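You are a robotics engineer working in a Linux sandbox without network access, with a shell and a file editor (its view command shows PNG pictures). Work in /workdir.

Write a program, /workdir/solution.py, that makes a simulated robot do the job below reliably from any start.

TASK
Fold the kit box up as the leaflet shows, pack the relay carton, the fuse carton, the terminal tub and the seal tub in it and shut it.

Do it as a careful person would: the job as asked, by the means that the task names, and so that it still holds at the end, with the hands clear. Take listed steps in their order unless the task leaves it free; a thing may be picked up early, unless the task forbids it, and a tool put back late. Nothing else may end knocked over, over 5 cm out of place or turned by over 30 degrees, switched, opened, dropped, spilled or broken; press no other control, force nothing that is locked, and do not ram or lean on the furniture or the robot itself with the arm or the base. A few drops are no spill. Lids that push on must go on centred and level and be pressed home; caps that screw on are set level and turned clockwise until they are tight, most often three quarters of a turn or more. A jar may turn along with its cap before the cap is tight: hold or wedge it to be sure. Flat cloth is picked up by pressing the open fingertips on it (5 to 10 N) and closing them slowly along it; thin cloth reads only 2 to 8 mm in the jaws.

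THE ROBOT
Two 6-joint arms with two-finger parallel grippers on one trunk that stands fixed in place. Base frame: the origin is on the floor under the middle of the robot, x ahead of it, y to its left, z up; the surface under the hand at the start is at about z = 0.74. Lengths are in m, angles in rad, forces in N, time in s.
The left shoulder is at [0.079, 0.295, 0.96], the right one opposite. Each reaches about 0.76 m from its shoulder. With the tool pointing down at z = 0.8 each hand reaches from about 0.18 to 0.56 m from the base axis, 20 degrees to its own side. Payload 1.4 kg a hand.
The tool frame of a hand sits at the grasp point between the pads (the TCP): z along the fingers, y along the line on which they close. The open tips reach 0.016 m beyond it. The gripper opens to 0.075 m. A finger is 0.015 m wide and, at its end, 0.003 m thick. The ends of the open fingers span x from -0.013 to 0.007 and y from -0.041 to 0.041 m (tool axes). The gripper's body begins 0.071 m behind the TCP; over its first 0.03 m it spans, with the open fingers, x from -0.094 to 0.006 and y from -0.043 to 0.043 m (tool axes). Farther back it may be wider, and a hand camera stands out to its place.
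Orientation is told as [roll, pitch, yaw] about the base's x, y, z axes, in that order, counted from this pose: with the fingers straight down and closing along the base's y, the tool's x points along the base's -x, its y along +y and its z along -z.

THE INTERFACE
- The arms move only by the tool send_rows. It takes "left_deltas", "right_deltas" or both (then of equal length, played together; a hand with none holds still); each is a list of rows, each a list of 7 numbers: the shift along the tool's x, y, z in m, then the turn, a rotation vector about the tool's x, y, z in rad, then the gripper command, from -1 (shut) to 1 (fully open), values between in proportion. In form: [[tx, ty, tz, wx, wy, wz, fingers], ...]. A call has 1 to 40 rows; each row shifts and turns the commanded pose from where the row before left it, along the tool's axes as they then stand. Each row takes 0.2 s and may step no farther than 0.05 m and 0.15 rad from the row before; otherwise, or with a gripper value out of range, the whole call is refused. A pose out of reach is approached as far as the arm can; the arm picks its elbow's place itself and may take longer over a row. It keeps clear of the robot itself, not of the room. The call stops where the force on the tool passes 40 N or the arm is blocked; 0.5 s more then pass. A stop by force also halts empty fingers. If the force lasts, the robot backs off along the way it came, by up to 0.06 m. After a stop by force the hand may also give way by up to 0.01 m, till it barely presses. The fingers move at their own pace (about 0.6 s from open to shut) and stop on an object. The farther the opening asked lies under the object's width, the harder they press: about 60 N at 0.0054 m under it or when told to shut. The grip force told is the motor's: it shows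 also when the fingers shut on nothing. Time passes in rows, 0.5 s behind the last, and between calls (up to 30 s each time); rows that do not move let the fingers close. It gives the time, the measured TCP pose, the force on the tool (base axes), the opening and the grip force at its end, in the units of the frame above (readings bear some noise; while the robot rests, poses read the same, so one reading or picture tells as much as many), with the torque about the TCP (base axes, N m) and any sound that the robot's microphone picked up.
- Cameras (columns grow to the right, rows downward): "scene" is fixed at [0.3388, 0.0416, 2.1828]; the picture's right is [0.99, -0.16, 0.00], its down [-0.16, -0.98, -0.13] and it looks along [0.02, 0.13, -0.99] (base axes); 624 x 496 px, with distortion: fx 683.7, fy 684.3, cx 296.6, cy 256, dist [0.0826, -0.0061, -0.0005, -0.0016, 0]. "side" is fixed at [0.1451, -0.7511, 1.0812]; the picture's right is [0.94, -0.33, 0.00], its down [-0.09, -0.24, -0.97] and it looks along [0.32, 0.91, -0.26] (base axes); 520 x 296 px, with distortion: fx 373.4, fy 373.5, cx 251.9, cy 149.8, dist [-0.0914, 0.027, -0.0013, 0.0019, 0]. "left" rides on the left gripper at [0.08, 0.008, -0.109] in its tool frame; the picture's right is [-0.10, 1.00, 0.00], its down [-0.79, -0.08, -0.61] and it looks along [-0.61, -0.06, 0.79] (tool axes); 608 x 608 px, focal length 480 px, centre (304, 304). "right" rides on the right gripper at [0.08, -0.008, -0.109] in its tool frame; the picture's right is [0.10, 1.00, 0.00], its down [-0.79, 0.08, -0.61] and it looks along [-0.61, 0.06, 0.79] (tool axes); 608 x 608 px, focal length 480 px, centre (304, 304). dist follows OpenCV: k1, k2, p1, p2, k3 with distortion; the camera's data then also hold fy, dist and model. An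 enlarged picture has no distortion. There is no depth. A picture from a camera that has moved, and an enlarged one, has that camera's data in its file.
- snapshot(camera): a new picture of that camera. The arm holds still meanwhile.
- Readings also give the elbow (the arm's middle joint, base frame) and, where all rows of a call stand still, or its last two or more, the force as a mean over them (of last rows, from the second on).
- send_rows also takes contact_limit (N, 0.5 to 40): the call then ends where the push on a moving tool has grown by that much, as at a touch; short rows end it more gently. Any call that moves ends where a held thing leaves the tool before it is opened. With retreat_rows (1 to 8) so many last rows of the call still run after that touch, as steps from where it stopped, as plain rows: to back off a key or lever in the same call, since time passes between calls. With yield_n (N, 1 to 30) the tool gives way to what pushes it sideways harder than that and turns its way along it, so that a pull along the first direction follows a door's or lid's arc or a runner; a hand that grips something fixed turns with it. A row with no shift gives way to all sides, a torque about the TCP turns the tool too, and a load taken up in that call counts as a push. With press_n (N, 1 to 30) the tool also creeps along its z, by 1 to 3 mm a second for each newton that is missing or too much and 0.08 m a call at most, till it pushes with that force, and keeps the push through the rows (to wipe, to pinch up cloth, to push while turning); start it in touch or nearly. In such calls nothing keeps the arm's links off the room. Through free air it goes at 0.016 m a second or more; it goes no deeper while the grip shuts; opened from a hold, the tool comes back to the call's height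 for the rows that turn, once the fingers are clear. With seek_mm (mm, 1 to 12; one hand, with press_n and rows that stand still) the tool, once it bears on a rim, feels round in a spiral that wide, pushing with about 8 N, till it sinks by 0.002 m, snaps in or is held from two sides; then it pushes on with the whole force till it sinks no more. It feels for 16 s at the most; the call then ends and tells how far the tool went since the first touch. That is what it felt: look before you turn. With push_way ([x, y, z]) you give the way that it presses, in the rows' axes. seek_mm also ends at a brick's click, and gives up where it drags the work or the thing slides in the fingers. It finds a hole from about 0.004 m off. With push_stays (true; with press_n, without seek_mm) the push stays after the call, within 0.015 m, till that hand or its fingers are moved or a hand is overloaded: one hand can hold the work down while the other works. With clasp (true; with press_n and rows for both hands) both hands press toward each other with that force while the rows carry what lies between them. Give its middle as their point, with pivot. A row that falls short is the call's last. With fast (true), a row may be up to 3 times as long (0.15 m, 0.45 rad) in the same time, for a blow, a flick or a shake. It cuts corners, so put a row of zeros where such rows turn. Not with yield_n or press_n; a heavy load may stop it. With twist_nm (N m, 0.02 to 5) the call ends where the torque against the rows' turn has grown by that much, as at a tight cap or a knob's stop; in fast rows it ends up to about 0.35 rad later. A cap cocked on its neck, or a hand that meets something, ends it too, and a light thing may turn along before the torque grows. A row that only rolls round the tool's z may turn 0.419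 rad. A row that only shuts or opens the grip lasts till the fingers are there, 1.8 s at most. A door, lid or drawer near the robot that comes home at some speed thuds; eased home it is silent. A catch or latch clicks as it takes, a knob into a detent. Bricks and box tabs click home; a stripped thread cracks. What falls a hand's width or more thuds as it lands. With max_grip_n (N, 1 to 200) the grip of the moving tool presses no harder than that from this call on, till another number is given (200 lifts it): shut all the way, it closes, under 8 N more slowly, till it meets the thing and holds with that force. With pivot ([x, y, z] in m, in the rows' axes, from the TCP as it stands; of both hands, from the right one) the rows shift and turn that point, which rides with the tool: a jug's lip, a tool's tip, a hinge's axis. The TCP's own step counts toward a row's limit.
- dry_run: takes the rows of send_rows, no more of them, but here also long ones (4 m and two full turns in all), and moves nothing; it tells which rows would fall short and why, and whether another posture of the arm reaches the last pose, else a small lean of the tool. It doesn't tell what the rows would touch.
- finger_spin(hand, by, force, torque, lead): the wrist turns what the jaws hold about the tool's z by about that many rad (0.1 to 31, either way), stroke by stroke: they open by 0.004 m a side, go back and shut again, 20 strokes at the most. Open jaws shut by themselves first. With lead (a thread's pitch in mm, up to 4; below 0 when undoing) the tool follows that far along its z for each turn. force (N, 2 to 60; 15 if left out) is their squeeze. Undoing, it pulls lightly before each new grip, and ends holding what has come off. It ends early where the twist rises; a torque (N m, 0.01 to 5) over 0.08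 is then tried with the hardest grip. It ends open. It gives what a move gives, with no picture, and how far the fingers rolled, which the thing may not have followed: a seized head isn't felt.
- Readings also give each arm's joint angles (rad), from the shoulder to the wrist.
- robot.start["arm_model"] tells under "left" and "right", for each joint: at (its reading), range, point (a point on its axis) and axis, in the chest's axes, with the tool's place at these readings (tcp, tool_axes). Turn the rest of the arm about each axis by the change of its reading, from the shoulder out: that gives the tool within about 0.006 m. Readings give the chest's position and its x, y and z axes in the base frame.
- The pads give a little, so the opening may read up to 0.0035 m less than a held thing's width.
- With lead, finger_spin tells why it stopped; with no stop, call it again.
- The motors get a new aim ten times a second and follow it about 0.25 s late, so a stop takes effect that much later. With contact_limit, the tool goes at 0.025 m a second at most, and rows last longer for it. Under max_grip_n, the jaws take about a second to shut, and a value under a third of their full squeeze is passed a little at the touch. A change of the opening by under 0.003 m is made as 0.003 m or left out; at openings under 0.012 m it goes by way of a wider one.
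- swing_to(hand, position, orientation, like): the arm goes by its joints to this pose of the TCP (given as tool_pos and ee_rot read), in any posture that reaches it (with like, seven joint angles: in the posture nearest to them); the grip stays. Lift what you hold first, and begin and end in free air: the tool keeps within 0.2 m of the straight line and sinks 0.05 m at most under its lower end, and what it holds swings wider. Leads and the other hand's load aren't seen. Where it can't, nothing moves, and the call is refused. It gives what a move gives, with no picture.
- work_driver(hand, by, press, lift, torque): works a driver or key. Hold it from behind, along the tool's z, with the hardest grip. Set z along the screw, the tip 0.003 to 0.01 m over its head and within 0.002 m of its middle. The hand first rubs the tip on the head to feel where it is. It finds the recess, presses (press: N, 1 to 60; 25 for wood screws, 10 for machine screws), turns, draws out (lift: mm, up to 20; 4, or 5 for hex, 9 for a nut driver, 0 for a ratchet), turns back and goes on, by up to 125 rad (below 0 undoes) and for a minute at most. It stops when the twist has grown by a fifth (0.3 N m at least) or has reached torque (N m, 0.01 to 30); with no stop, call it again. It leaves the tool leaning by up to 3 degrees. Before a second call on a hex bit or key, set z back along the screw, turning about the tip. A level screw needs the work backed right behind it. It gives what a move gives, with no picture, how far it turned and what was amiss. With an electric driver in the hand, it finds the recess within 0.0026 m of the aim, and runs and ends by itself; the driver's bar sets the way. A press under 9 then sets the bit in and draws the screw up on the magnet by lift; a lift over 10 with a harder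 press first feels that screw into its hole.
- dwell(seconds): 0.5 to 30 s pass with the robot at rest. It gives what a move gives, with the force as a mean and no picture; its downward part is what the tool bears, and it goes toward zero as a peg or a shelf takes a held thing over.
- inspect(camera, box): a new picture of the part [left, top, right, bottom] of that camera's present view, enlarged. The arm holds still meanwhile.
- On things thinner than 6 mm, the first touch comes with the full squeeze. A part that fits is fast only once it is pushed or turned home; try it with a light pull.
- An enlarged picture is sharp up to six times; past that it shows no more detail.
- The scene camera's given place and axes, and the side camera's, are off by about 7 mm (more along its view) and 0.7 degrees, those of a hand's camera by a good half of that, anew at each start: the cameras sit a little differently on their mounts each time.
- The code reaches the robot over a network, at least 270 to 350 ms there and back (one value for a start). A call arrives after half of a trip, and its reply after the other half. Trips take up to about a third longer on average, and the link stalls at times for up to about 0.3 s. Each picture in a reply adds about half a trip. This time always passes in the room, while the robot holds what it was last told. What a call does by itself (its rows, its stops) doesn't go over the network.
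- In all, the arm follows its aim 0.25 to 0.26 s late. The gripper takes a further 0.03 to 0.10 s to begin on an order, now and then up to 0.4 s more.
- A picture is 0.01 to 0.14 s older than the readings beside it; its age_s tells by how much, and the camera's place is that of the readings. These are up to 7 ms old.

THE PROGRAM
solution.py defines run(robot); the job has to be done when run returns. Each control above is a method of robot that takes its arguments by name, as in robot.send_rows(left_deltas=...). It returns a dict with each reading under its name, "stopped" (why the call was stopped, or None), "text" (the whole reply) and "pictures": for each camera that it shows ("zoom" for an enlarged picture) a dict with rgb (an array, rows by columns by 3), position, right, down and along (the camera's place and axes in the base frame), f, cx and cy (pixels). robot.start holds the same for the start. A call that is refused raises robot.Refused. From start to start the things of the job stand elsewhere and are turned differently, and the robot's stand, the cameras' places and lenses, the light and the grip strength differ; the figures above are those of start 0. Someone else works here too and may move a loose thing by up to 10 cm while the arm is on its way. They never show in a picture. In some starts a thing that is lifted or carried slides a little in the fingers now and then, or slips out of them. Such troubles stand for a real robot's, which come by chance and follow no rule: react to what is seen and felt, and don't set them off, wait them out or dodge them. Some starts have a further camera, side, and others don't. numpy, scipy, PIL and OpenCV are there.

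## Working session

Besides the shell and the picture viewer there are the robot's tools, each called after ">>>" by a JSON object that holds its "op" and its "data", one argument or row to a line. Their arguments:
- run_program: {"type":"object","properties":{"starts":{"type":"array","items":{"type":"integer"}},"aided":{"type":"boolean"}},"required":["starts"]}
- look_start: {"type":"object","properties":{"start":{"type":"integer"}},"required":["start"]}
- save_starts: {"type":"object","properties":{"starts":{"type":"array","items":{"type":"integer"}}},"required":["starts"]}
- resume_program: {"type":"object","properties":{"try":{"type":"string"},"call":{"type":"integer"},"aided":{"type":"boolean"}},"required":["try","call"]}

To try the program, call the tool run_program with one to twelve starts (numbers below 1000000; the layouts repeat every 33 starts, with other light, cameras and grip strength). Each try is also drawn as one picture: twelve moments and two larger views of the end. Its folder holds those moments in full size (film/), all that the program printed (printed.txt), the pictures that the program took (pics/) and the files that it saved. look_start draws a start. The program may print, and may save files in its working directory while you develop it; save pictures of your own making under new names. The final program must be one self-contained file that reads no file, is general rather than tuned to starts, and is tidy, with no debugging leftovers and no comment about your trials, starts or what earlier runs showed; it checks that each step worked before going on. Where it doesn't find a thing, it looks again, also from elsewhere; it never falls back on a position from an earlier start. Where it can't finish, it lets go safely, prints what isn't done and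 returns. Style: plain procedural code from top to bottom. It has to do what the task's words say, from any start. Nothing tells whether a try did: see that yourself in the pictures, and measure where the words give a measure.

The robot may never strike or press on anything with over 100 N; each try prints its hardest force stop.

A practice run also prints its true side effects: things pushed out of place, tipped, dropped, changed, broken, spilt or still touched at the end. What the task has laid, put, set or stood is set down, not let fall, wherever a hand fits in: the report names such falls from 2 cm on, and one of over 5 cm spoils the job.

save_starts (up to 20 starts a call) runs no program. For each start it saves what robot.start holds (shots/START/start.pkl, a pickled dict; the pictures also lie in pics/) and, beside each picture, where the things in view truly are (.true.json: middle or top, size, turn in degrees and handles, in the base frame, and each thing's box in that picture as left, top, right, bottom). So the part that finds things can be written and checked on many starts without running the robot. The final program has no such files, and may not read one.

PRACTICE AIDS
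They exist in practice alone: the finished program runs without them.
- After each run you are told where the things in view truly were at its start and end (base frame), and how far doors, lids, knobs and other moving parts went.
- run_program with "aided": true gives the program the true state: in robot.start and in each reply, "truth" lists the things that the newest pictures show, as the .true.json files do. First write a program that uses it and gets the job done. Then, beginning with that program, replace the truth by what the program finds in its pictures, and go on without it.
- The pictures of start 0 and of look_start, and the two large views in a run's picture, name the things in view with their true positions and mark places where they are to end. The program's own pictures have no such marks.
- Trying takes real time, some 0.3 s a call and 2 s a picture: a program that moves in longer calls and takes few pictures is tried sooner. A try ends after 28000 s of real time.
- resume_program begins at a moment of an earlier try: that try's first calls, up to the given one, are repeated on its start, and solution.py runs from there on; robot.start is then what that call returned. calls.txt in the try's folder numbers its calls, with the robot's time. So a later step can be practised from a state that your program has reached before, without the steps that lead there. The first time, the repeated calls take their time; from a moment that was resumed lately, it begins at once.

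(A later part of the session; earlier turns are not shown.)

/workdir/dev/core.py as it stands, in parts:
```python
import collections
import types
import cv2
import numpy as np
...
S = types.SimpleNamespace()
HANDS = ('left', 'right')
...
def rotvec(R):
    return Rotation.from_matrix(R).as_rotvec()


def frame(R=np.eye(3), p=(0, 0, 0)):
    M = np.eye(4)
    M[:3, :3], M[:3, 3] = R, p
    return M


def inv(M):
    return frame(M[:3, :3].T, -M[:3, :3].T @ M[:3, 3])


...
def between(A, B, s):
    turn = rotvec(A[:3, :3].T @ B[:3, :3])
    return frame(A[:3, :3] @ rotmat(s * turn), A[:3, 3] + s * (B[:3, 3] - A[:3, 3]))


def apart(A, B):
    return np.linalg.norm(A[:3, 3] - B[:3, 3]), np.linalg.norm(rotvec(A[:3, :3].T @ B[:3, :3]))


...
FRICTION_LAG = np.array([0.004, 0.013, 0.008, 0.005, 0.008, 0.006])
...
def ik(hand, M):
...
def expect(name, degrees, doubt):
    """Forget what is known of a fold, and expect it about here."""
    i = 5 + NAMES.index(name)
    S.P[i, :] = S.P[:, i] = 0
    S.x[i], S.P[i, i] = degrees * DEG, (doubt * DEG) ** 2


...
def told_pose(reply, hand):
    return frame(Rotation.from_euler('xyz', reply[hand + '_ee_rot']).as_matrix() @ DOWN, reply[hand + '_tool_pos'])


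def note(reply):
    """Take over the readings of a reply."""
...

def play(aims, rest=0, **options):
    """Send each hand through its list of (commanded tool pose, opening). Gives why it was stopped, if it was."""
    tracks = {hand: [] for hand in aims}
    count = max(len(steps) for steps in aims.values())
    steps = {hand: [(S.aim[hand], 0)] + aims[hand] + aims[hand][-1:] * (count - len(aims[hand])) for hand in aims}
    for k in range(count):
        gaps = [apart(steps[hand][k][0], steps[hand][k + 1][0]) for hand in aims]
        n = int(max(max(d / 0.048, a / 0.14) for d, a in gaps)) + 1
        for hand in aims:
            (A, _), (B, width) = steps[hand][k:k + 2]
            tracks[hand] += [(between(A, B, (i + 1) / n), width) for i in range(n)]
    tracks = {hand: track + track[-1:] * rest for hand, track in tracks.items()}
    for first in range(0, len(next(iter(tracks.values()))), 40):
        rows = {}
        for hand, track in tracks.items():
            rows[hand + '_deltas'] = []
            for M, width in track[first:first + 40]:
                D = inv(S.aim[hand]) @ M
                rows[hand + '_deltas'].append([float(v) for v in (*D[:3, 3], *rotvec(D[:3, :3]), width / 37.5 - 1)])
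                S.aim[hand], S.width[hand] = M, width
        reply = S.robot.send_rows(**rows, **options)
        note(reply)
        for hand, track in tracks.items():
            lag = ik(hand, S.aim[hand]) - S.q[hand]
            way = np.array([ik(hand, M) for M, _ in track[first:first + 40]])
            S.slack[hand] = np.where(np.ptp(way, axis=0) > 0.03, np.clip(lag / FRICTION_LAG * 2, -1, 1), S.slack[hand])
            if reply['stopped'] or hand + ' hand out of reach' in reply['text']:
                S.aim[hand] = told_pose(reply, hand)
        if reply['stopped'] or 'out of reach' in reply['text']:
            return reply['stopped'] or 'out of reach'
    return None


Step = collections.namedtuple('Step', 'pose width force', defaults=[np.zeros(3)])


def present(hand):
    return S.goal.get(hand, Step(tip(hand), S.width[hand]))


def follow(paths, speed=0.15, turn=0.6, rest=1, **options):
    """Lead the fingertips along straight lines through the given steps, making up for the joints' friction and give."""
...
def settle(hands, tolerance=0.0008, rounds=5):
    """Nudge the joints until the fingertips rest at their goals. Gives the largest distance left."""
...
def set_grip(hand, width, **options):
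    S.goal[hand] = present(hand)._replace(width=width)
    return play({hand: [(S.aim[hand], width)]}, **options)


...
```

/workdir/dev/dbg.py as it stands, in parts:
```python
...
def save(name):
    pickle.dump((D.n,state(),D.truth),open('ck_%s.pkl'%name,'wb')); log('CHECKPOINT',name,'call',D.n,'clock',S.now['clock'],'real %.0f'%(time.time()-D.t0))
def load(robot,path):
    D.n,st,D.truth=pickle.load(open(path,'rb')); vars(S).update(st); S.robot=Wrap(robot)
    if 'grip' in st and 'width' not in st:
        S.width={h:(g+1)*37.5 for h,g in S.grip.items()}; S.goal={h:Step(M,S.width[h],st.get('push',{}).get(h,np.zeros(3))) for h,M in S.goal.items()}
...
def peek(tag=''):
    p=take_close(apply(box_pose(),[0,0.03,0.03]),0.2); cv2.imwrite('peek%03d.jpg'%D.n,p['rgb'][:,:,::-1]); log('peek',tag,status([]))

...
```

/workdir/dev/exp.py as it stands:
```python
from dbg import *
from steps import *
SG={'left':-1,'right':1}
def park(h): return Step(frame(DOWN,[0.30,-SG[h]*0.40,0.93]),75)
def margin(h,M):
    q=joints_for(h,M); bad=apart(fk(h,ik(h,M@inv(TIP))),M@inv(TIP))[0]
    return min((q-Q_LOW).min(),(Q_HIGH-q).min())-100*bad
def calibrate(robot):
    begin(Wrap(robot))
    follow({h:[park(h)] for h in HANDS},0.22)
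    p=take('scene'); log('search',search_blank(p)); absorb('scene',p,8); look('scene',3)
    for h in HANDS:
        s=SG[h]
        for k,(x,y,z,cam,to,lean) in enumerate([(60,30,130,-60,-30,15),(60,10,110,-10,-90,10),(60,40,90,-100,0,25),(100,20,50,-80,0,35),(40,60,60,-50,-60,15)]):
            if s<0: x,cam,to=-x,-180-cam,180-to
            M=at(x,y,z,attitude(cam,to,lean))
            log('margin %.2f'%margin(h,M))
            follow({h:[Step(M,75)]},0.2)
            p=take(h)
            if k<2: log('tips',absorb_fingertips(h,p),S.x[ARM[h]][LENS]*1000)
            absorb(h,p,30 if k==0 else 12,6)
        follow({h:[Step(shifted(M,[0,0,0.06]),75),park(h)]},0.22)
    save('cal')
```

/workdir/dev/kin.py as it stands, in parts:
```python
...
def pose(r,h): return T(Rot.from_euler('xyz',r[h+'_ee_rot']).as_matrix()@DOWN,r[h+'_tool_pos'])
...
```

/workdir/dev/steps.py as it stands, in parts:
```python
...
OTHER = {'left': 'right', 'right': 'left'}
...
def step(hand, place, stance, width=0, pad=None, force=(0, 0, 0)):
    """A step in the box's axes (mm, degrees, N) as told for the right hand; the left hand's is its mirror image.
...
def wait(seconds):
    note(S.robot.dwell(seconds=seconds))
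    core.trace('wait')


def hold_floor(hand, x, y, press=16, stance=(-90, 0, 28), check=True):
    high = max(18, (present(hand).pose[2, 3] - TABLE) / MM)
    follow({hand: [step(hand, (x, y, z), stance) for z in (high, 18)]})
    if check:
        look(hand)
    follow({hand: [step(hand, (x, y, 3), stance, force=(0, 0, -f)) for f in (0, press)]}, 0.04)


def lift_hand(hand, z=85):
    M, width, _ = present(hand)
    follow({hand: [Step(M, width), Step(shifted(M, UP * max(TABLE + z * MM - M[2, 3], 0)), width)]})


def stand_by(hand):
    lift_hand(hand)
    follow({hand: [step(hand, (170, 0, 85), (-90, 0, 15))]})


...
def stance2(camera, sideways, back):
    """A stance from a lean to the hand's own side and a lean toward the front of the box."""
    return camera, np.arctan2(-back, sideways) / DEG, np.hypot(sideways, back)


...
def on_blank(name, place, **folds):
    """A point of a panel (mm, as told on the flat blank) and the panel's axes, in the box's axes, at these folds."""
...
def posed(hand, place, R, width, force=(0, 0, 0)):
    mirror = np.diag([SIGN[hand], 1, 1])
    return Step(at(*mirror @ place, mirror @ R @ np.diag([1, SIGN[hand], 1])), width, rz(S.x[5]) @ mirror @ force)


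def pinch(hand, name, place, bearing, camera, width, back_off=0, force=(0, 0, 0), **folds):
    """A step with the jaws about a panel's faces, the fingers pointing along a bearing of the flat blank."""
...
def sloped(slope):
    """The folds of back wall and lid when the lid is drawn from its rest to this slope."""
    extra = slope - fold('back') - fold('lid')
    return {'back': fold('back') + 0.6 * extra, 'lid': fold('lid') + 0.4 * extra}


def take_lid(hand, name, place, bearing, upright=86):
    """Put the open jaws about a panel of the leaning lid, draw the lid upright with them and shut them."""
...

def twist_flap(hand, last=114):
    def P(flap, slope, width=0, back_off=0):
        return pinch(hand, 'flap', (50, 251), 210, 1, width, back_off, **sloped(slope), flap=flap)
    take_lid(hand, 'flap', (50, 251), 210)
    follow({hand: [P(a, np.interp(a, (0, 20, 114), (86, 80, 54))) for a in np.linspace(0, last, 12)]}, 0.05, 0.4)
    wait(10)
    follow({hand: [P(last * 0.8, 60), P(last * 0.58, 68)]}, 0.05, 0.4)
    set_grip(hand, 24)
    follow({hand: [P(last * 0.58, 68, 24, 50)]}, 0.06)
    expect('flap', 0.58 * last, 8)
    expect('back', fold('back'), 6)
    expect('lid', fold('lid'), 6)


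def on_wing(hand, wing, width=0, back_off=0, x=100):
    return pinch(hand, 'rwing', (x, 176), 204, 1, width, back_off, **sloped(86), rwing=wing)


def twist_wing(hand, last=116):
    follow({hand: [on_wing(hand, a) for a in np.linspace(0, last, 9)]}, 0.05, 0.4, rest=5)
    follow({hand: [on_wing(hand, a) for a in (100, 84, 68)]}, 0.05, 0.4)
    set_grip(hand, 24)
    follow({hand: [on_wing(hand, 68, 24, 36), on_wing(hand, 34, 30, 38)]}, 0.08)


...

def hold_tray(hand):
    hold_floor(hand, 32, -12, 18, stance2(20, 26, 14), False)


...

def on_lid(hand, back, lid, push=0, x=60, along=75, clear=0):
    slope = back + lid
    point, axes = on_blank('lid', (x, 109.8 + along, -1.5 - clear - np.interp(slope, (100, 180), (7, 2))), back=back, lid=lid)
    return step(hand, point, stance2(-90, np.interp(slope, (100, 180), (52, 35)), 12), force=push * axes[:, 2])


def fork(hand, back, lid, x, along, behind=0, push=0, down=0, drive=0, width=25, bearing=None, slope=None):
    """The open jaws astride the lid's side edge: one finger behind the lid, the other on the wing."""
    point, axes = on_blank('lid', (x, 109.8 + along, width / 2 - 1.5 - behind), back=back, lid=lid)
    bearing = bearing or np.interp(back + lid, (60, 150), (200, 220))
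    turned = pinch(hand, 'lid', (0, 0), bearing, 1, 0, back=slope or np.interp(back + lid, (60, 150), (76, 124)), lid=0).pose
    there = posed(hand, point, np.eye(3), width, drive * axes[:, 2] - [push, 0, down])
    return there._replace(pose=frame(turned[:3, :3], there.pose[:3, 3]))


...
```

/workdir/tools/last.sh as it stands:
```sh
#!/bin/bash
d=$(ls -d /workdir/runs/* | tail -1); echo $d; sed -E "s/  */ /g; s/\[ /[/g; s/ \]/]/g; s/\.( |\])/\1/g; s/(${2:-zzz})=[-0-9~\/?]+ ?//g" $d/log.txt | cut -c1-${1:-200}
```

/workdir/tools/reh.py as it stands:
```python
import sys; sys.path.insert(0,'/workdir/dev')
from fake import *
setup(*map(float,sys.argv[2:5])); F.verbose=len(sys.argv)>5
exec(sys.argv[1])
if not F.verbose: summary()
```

```bash
cd /workdir; python3 - <<'E'
s=open('dev/core.py').read()
i=s.index('def play('); j=s.index('Step = collections')
new='''def play(aims, rest=0, **options):
    """Send each hand through its list of (commanded tool pose, opening). Gives why it was stopped, if it was."""
    tracks = {hand: [] for hand in aims}
    count = max(len(steps) for steps in aims.values())
    steps = {hand: [(S.aim[hand], 0)] + aims[hand] + aims[hand][-1:] * (count - len(aims[hand])) for hand in aims}
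    for k in range(count):
        gaps = [apart(steps[hand][k][0], steps[hand][k + 1][0]) for hand in aims]
        n = int(max(max(d / 0.048, a / 0.14) for d, a in gaps)) + 1
        for hand in aims:
            (A, _), (B, width) = steps[hand][k:k + 2]
            tracks[hand] += [(between(A, B, (i + 1) / n), width) for i in range(n)]
    tracks = {hand: track + track[-1:] * rest for hand, track in tracks.items()}
    for first in range(0, len(next(iter(tracks.values()))), 40):
        rows = {}
        for hand, track in tracks.items():
            rows[hand + '_deltas'] = []
            for M, width in track[first:first + 40]:
                D = inv(S.aim[hand]) @ M
                rows[hand + '_deltas'].append([float(v) for v in (*D[:3, 3], *rotvec(D[:3, :3]), width / 37.5 - 1)])
                S.aim[hand], S.width[hand] = M, width
        reply = S.robot.send_rows(**rows, **options)
        note(reply)
        for hand, track in tracks.items():
            lag = ik(hand, S.aim[hand]) - S.q[hand]
            way = np.array([ik(hand, M) for M, _ in track[first:first + 40]])
            S.slack[hand] = np.where(np.ptp(way, axis=0) > 0.03, np.clip(lag / FRICTION_LAG * 2, -1, 1), S.slack[hand])
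        stopped = reply['stopped'] or ''
        left_over = {hand: [(S.aim[hand], S.width[hand])] for hand in HANDS}
        for hand in HANDS:
            if stopped or hand + ' hand out of reach' in reply['text']:
                S.aim[hand] = told_pose(reply, hand)
        if 'left the tool' in stopped:
            row = first + int(re.search(r'row (\\d+)', stopped).group(1))
            left_over.update({hand: track[row - 1:] for hand, track in tracks.items()})
            return play(left_over, **options)
        if stopped or 'out of reach' in reply['text']:
            return stopped or 'out of reach'
    return None


'''
s=s[:i]+new+s[j:]
s=s.replace('import collections\n','import collections\nimport re\n')
open('dev/core.py','w').write(s)

s=open('dev/steps.py').read()
i=s.index('def twist_flap('); j=s.index('def hold_tray(')
new='''def on_wing(hand, wing, width=0, back_off=0):
    return pinch(hand, 'rwing', (100, 176), 204, 1, width, back_off, **sloped(86), rwing=wing)


def on_flap(hand, width=0, back_off=0, flap=0, slope=86, place=(56, 251), bearing=200):
    return pinch(hand, 'flap', place, bearing, 1, width, back_off, **sloped(slope), flap=flap)


def astride(hand, x, front, width, push=0):
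    """The jaws astride the upright lid's side edge, the front pad this far before the lid."""
    middle, _ = on_blank('lid', (x, 164, front - width / 2), **sloped(86))
    there = posed(hand, middle, np.eye(3), width, (-push, 0, 0))
    return there._replace(pose=frame(on_wing(hand, 0).pose[:3, :3], there.pose[:3, 3]))


def fold_wing(hand, last=112):
    """Twist a wing inward, then slide the jaws over the lid's edge, so that they lay it over against the lid."""
    follow({hand: [on_wing(hand, 0, 40, 45), on_wing(hand, 0, 40), on_wing(hand, 0, 14)]}, 0.08)
    set_grip(hand, 0)
    follow({hand: [on_wing(hand, a) for a in np.linspace(0, last, 9)]}, 0.05, 0.4, rest=5)
    follow({hand: [on_wing(hand, a) for a in (96, 80, 64)]}, 0.05, 0.4)
    set_grip(hand, 24)
    follow({hand: [on_wing(hand, 64, 24, 36), on_wing(hand, 32, 30, 38), astride(hand, 130, 23, 38), astride(hand, 104, 23, 38)]}, 0.08)
    settle([hand], 0.0015, 3)
    follow({hand: [astride(hand, 92, 23, 38), astride(hand, 79, 23, 38, 1.5)]}, 0.03)
    follow({hand: [astride(hand, 70, 23, 30, 2), astride(hand, 52, 22, 26, 2), astride(hand, 52, 13.5, 15)]}, 0.03)
    wait(5)
    follow({hand: [astride(hand, 52, 38, 42), astride(hand, 100, 38, 56), astride(hand, 132, 38, 56)]}, 0.05)
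    expect(hand[0] + 'wing', 93, 6)


def hand_over_flap(hand, **grasp):
    follow({hand: [on_flap(hand, 40, 70, **grasp), on_flap(hand, 40, 0, **grasp), on_flap(hand, 14, 0, **grasp)]}, 0.08)
    set_grip(hand, 0)
    set_grip(OTHER[hand], 30)
    follow({OTHER[hand]: [on_flap(OTHER[hand], 30, 70)]}, 0.08)


def fold_flap(hand, last=120):
    def P(flap, slope, width=0, back_off=0):
        return on_flap(hand, width, back_off, flap, slope, (50, 257), 229)
    follow({hand: [P(a, np.interp(a, (0, 20, 120), (86, 80, 41))) for a in np.linspace(0, last, 12)]}, 0.05, 0.4)
    wait(8)
    follow({hand: [P(last * 0.8, 54), P(last * 0.58, 64)]}, 0.05, 0.4)
    set_grip(hand, 18)
    follow({hand: [P(last * 0.58, 64, 18, 50)]}, 0.06)
    expect('flap', 0.58 * last, 8)
    expect('back', 41, 6)
    expect('lid', 20, 6)


def fold_wings_and_flap():
    take_lid('right', 'flap', (56, 251), 200)
    lift_hand('left')
    follow({'left': [step('left', (170, 0, 100), (-60, 0, 40))]})
    fold_wing('left')
    hand_over_flap('left')
    fold_wing('right')
    hand_over_flap('right', place=(50, 257), bearing=229)
    follow({'left': [step('left', (170, 0, 120), (-20, 0, 40))]})
    hold_floor('left', 36, -12, 18, stance2(20, 27, 14), False)
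    fold_flap('right')


'''
s=s[:i]+new+s[j:]
s=s[:s.index('def fork(')].rstrip()+'\n'
i=s.index('def hold_tray('); j=s.index('def on_lid(')
s=s[:i]+s[j:]
open('dev/steps.py','w').write(s)
E
python3 tools/reh.py "tray(); folds(back=48,lid=20); hold_floor('left',32,-12,18,stance2(20,26,14),False); F.ignore={'lid','rwing','lwing','flap','back'}; fold_wings_and_flap()" 0.39 0 -90
cat > solution.py <<'E'
import sys; sys.path.insert(0,'/workdir/dev')
from exp import *
def run(robot):
    load(robot,'/workdir/runs/041_start24/ck_raised.pkl')
    fold_wings_and_flap()
    stand_by('left'); stand_by('right')
    wait(2); peek(); save('open')
E
```

```text
hold_floor     j 0.65 l4@0 gap 68 nose/body@0 x 38 fore z 58 body card 9 finger/lside@0
take_lid       j 0.35 r5@2 gap 99 nose/finger@2 x 82 fore z 107 cam 
lift_hand      j 0.87 l3@0 gap 106 nose/finger@0 x 276 body z 59 body card 10 finger/inner@0
fold_wings_and_flap j 0.49 l5@0 gap 114 body/finger@0 x 179 fore z 139 body 
fold_wing      j 0.34 r5@0 gap 70 nose/body@8 x 266 cam z 48 cam card 25 cam/inner@8
hand_over_flap j 0.07 r4@0 gap 100 finger/finger@2 x 204 fore z 81 cam 
fold_flap      j 0.39 r4@0 gap 35 nose/body@1 x 90 fore z 92 body 
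```

```bash
cd /workdir; sed -i 's/on_flap(hand, 40, 70, \*\*grasp)/on_flap(hand, 40, 38, **grasp)/' dev/steps.py; python3 tools/reh.py "tray(); folds(back=48,lid=20); hold_floor('left',32,-12,18,stance2(20,26,14),False); F.ignore={'lid','rwing','lwing','flap','back'}; fold_wings_and_flap()" 0.39 0 -90 | grep hand_over
```

```text
hand_over_flap j 0.23 r4@0 gap 100 finger/finger@2 x 203 fore z 78 cam 
```

>>> {"op": "resume_program", "data": {
  "try": "041_start24",
  "call": 168,
  "aided": true
}}

```text
start 24: the program ran to its end; ended at 624 s after 52 calls; force stops 0; side effects: none; picture: runs/055_start24/film.png
truly, at the start (base frame, m): kit box middle [0.393, 0.037, 0.741], turned -81.0 degrees; relay carton middle [0.569, 0.239, 0.755], turned -139.0 degrees; kit box inside top [0.395, 0.038, 0.743], turned -81.0 degrees; fuse carton middle [0.562, 0.323, 0.75], turned -135.0 degrees; terminal tub middle [0.363, -0.221, 0.753], turned -41.0 degrees; seal tub middle [0.435, -0.215, 0.751], turned 36.0 degrees; kit box right front ear middle [0.321, -0.084, 0.741], turned to -0.0 degrees (shut 90.0, open 0.0); kit box right side middle [0.411, -0.069, 0.741], turned to 0.0 degrees (shut 90.0, open 0.0); kit box front wall middle [0.306, 0.023, 0.741], turned to -0.0 degrees (shut 90.0, open 0.0); kit box wall top middle [0.281, 0.019, 0.741], turned to -0.0 degrees (shut 90.0, open 0.0); kit box inner wall middle [0.257, 0.015, 0.741], turned to -0.0 degrees (shut 90.0, open 0.0); kit box right back ear middle [0.497, -0.055, 0.741], turned to 0.0 degrees (shut 90.0, open 0.0); kit box back wall middle [0.48, 0.052, 0.741], turned to -0.0 degrees (shut 90.0, open 0.0); kit box left front ear middle [0.286, 0.129, 0.741], turned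 to -0.0 degrees (shut 90.0, open 0.0); kit box left side middle [0.375, 0.144, 0.741], turned to 0.0 degrees (shut 90.0, open 0.0); kit box right lid wing middle [0.581, -0.031, 0.741], turned to 0.0 degrees (shut 90.0, open 0.0)
truly, at the end (base frame, m): kit box middle [0.38, 0.004, 0.741], turned -89.0 degrees; relay carton middle [0.569, 0.239, 0.755], turned -139.0 degrees; kit box inside top [0.382, 0.004, 0.743], turned -89.0 degrees; fuse carton middle [0.562, 0.323, 0.75], turned -135.0 degrees; terminal tub middle [0.363, -0.221, 0.753], turned -41.0 degrees; seal tub middle [0.435, -0.215, 0.751], turned 36.0 degrees; kit box right side middle [0.382, -0.083, 0.763], turned to 88.7 degrees (shut 90.0, open 0.0); kit box left side middle [0.379, 0.09, 0.763], turned to 91.7 degrees (shut 90.0, open 0.0); kit box right lid wing middle [0.501, -0.085, 0.833], turned to 59.0 degrees (shut 90.0, open 0.0); kit box left lid wing middle [0.498, 0.096, 0.833], turned to 59.1 degrees (shut 90.0, open 0.0); kit box right back ear middle [0.445, -0.058, 0.763], turned to 88.0 degrees (shut 90.0, open 0.0); kit box left back ear middle [0.443, 0.066, 0.762], turned to 87.8 degrees (shut 90.0, open 0.0); kit box wall top middle [0.317, 0.003, 0.785], turned to 83.3 degrees (shut 90.0, open 0.0); kit box back wall middle [0.463, 0.005, 0.756], turned to 41.8 degrees (shut 90.0, open 0.0); kit box inner wall middle [0.321, 0.003, 0.764], turned to 95.7 degrees (shut 90.0, open 0.0); kit box front wall middle [0.313, 0.003, 0.763], turned to 89.4 degrees (shut 90.0, open 0.0)
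truly, parts that move: kit box right front ear turns from 90 (shut) to 0 (open) degrees: -0 at the start, -0 to -0 on the way, -0 at the end; kit box right side turns from 90 (shut) to 0 (open) degrees: 0 at the start, 0 to 88.7 on the way, 88.7 at the end; kit box front wall turns from 90 (shut) to 0 (open) degrees: -0 at the start, -0 to 89.4 on the way, 89.4 at the end; kit box wall top turns from 90 (shut) to 0 (open) degrees: -0 at the start, -0 to 83.3 on the way, 83.3 at the end; kit box inner wall turns from 90 (shut) to 0 (open) degrees: -0 at the start, -0 to 95.7 on the way, 95.7 at the end; kit box right back ear turns from 90 (shut) to 0 (open) degrees: 0 at the start, 0 to 88.7 on the way, 88 at the end; kit box back wall turns from 90 (shut) to 0 (open) degrees: -0 at the start, -0 to 62.6 on the way, 41.8 at the end; kit box left front ear turns from 90 (shut) to 0 (open) degrees: -0 at the start, -0 to -0 on the way, -0 at the end
```

```bash
cd /workdir; tools/last.sh 170 'rside|lside|rfe|lfe|front|top|inner|rbe|lbe'
```

```text
/workdir/runs/055_start24
[169] take_lid R[108.2 144.1 177.7] e[0.9 0.6 -5.4] F[0 -1 -2] w60 | back=48 rwing=2 flap=-1 (395 5 741 y-89 t0)
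[170] look right True fit 0.82 n 51 0.1s jump [0.3 0.4 -0.2] box [389.6 3.2] -89.4 (395 5 741 y-89 t0) back=51~1/48 lid=18~1/?
[171] take_lid R[57.6 97.5 176.5] e[1.6 0.1 -3.7] F[0 2 -1] w16 | back=60 lid=23 rwing=2 (395 5 741 y-89 t0)
[173] lift_hand L[-29.7 -10.5 85] e[-0.8 0.7 0] F[0 -1 -2] w0 | back=62 lid=24 rwing=2 (395 5 742 y-89 t0)
[174] fold_wings_and_flap L[-170.3 -1 97.3] e[-0.3 -1 -2.7] F[1 -3 -1] w0 | back=62 lid=24 rwing=2 (394 5 742 y-89 t0)
[175] fold_wing L[-101.4 90.2 102.4] e[-1.4 -2 -3] F[-1 2 0] w14 | back=62 lid=24 rwing=2 (394 5 742 y-89 t0)
[177] fold_wing L[-76.3 73.1 103.1] e[-0.8 -2.6 -3.4] F[-1 -1 0] w2 | back=60 lid=24 rwing=2 lwing=112 (395 5 742 y-89 t1)
[178] fold_wing L[-89.9 73.5 102.6] e[0.1 -2.8 -3.9] F[3 2 -1] w2 | back=60 lid=25 rwing=2 lwing=64 (395 4 742 y-89 t1)
[180] fold_wing L[-105.2 86 91.4] e[-1.2 -1.3 -2.3] F[-2 4 -1] w39 | back=60 lid=24 rwing=2 lwing=59 (395 5 743 y-89 t1)
[182] fold_wing L[-86.5 92.9 90.2] e[-7.5 5.6 -3.5] F[-4 4 -2] w39 | back=57 lid=22 rwing=2 lwing=71 flap=5 (373 1 743 y-89 t1)
[183] fold_wing L[-71.8 91.9 85.3] e[-19.8 6.5 -8.5] F[-6 -2 0] w15 | back=52 lid=26 rwing=2 lwing=60 flap=7 (371 -9 744 y-91 t2)
[184] wait | back=52 lid=26 rwing=2 lwing=60 flap=7 (371 -9 744 y-91 t2) t517 real 88
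[185] fold_wing L[-132.2 80.9 91.9] e[-0.2 -0.5 -2.2] F[2 -4 1] w57 | back=53 lid=22 rwing=2 lwing=59 flap=6 (363 6 745 y-88 t3)
[186] hand_over_flap L[-55.6 92.6 178.5] e[0.4 -4.8 -1.7] F[-1 4 0] w14 | back=54 lid=23 rwing=2 lwing=59 flap=5 (371 6 745 y-89 t3)
[189] hand_over_flap R[122.4 100.2 201.5] e[0.6 1.1 -2.5] F[-2 -5 -1] w30 | back=55 lid=23 rwing=2 lwing=59 flap=5 (376 6 744 y-89 t2)
[190] fold_wing R[97.9 90.1 101.9] e[-2.1 -2.1 -3.5] F[2 5 -1] w13 | back=57 lid=25 lwing=59 flap=2 (384 6 743 y-89 t1)
[192] fold_wing R[75.5 73 101.8] e[-0 -2.7 -4.7] F[3 -2 1] w2 | back=59 lid=25 rwing=111 lwing=59 (392 6 743 y-89 t1)
[193] fold_wing R[90.4 72.2 101.6] e[0.4 -4.1 -4.9] F[-3 3 -2] w2 | back=60 lid=25 rwing=63 lwing=59 (391 6 743 y-89 t1)
[195] fold_wing R[104.5 86.2 90.7] e[0.5 -1.1 -3] F[3 7 -2] w39 | back=60 lid=25 rwing=59 lwing=59 (391 6 743 y-89 t1)
[199] fold_wing R[84.7 91.8 90.4] e[5.7 4.5 -3.2] F[3 5 -2] w39 | back=58 lid=23 rwing=76 lwing=59 flap=4 (381 10 743 y-89 t1)
[200] fold_wing R[68.2 92.8 84.8] e[16.2 7.5 -9] F[4 -4 0] w15 | back=54 lid=22 rwing=61 lwing=59 flap=8 (370 19 744 y-88 t1)
[201] wait | back=54 lid=22 rwing=61 lwing=59 flap=8 (370 19 744 y-88 t1) t566 real 188
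[202] fold_wing R[132.9 80.1 91.4] e[0.9 -1.2 -2.7] F[-2 -4 1] w56 | back=53 lid=22 rwing=59 lwing=59 flap=6 (364 5 745 y-90 t3)
[203] hand_over_flap R[51.3 94.8 188.6] e[1.3 -3 2.4] F[0 -2 -1] w14 | back=54 lid=22 rwing=59 lwing=59 flap=6 (370 4 745 y-89 t3)
[206] hand_over_flap L[-122.7 98 202.5] e[-0.9 -1.1 -1.6] F[2 -5 -1] w30 | back=55 lid=23 rwing=59 lwing=59 flap=5 (376 5 744 y-89 t2)
[207] fold_wings_and_flap L[-170.9 -1.5 117.5] e[-0.9 -1.5 -2.5] F[-1 4 -1] w0 | back=55 lid=23 rwing=59 lwing=59 flap=5 (376 5 744 y-89 t2)
[208] hold_floor L[-39.1 -16.7 15.7] e[-3.1 -4.7 -2.3] F[-1 0 2] w0 | back=55 lid=23 rwing=59 lwing=59 flap=5 (376 5 744 y-89 t2)
[209] hold_floor L[-42.4 -16.6 1.1] e[-6.4 -4.6 -1.9] F[-3 -2 24] w0 | back=63 lid=19 rwing=59 lwing=59 flap=4 (380 4 742 y-89 t0)
[210] fold_flap R[52.5 167.6 102.3] e[2.5 -4.6 -11.9] F[0 -1 2] w2 | back=22 lid=16 rwing=59 flap=120 (380 4 741 y-89 t0)
[211] wait | back=22 lid=16 rwing=59 flap=120 (380 4 741 y-89 t0) t601 real 252
[212] fold_flap R[52.8 128.2 151.5] e[2.8 -4.6 -10.1] F[0 0 0] w2 | back=42 lid=18 rwing=59 flap=72 (380 4 741 y-89 t0)
[214] fold_flap R[84.1 107.4 187.8] e[1.3 0.7 -1.1] F[0 1 -1] w18 | back=42 rwing=59 lwing=59 flap=69 (380 4 741 y-89 t0)
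[215] lift_hand L[-35.4 -11.4 84.8] e[0.6 0.6 -0.2] F[0 -1 -3] w0 | back=42 lid=18 rwing=59 lwing=59 flap=69 (380 4 741 y-89 t0)
[216] stand_by L[-170.9 -1.9 84.4] e[-0.9 -1.9 -0.6] F[-1 -7 -1] w0 | back=42 lid=18 rwing=59 lwing=59 flap=69 (380 4 741 y-89 t0)
[217] lift_hand R[84.3 107.1 187.9] e[1.5 0.4 -1] F[-1 4 0] w18 | back=42 lid=18 rwing=59 lwing=59 flap=69 (380 4 741 y-89 t0)
[218] stand_by R[171.6 -0.1 82] e[1.6 -0.1 -3] F[-1 -4 0] w0 | back=42 lid=18 rwing=59 lwing=59 (380 4 741 y-89 t0)
[219] wait | back=42 lid=18 rwing=59 lwing=59 (380 4 741 y-89 t0) t624 real 273
[220] peek | back=42 rwing=59 lwing=59 (380 4 741 y-89 t0)
[220] CHECKPOINT open call 220 clock 623.5 real 274
```

```bash
cd /workdir
python3 - <<'E'
s=open('dev/steps.py').read()
s=s.replace("place=(56, 251), bearing=200","place=(52, 220), bearing=215").replace("take_lid('right', 'flap', (56, 251), 200)","take_lid('right', 'flap', (52, 220), 215)")
s=s.replace("def fold_wing(hand, last=112)","def fold_wing(hand, last=117)").replace("for a in (96, 80, 64)]","for a in (100, 84, 68)]").replace("on_wing(hand, 64, 24, 36), on_wing(hand, 32,","on_wing(hand, 68, 24, 36), on_wing(hand, 34,").replace(", 23, 38",", 22, 38").replace("70, 23, 30","70, 22, 30").replace("0.05, 0.4, rest=5)","0.05, 0.4, rest=15)")
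s=s.replace("follow({hand: [on_flap(hand, 40, 38, **grasp), on_flap(hand, 40, 0, **grasp), on_flap(hand, 14, 0, **grasp)]}, 0.08)","follow({hand: [on_flap(hand, 30, back_off, **grasp), on_flap(hand, 30, 0, **grasp), on_flap(hand, 14, 0, **grasp)]}, 0.08)").replace("def hand_over_flap(hand, **grasp)","def hand_over_flap(hand, back_off, **grasp)")
s=s.replace("hand_over_flap('left')","hand_over_flap('left', 62)").replace("hand_over_flap('right', place","hand_over_flap('right', 38, place")
open('dev/steps.py','w').write(s)
E
python3 tools/reh.py "tray(); folds(back=48,lid=20); hold_floor('left',32,-12,18,stance2(20,26,14),False); F.ignore={'lid','rwing','lwing','flap','back'}; fold_wings_and_flap()
folds(back=59,lid=27,lwing=93,flap=0); print([clear('left',on_flap('left',w,b),{'flap','lid'}) for w,b in ((30,62),(30,30),(30,0),(3,0))])" 0.39 0 -90
```

```text
[(np.float64(0.035864690826032), np.str_('finger'), 'lwing'), (np.float64(0.009966081046410545), np.str_('finger'), 'lwing'), (np.float64(0.008875411557428933), np.str_('finger'), 'lwing'), (np.float64(0.005208264822099578), np.str_('finger'), 'lwing')]
hold_floor     j 0.65 l4@0 gap 68 nose/body@0 x 38 fore z 58 body card 9 finger/lside@0
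take_lid       j 0.61 r5@2 gap 96 nose/finger@2 x 91 fore z 118 cam 
lift_hand      j 0.87 l3@0 gap 84 nose/body@1 x 276 body z 59 body card 10 finger/inner@0
fold_wings_and_flap j 0.58 l4@0 gap 112 body/finger@0 x 178 fore z 139 body 
fold_wing      j 0.38 l5@0 gap 28 body/nose@8 x 261 cam z 48 cam card 25 cam/inner@8
hand_over_flap j 0.23 r4@0 gap 88 finger/finger@1 x 203 fore z 88 cam 
fold_flap      j 0.39 r4@0 gap 35 nose/body@1 x 90 fore z 92 body 
```

```bash
cd /workdir && cat dev/core.py
```

```text
import collections
import re
import types
import cv2
import numpy as np
from scipy.ndimage import map_coordinates
from scipy.spatial import cKDTree
from scipy.spatial.transform import Rotation

S = types.SimpleNamespace()
HANDS = ('left', 'right')
TABLE = 0.74
MM = 0.001
DEG = np.pi / 180


class Unfinished(Exception):
    """A step could not be done."""


# ---------------------------------------------------------------- poses

def rx(a):
    c, s = np.cos(a), np.sin(a)
    return np.array([[1, 0, 0], [0, c, -s], [0, s, c]])


def ry(a):
    c, s = np.cos(a), np.sin(a)
    return np.array([[c, 0, s], [0, 1, 0], [-s, 0, c]])


def rz(a):
    c, s = np.cos(a), np.sin(a)
    return np.array([[c, -s, 0], [s, c, 0], [0, 0, 1]])


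def rotmat(v):
    return cv2.Rodrigues(np.array(v, float))[0]


def rotvec(R):
    return Rotation.from_matrix(R).as_rotvec()


def frame(R=np.eye(3), p=(0, 0, 0)):
    M = np.eye(4)
    M[:3, :3], M[:3, 3] = R, p
    return M


def inv(M):
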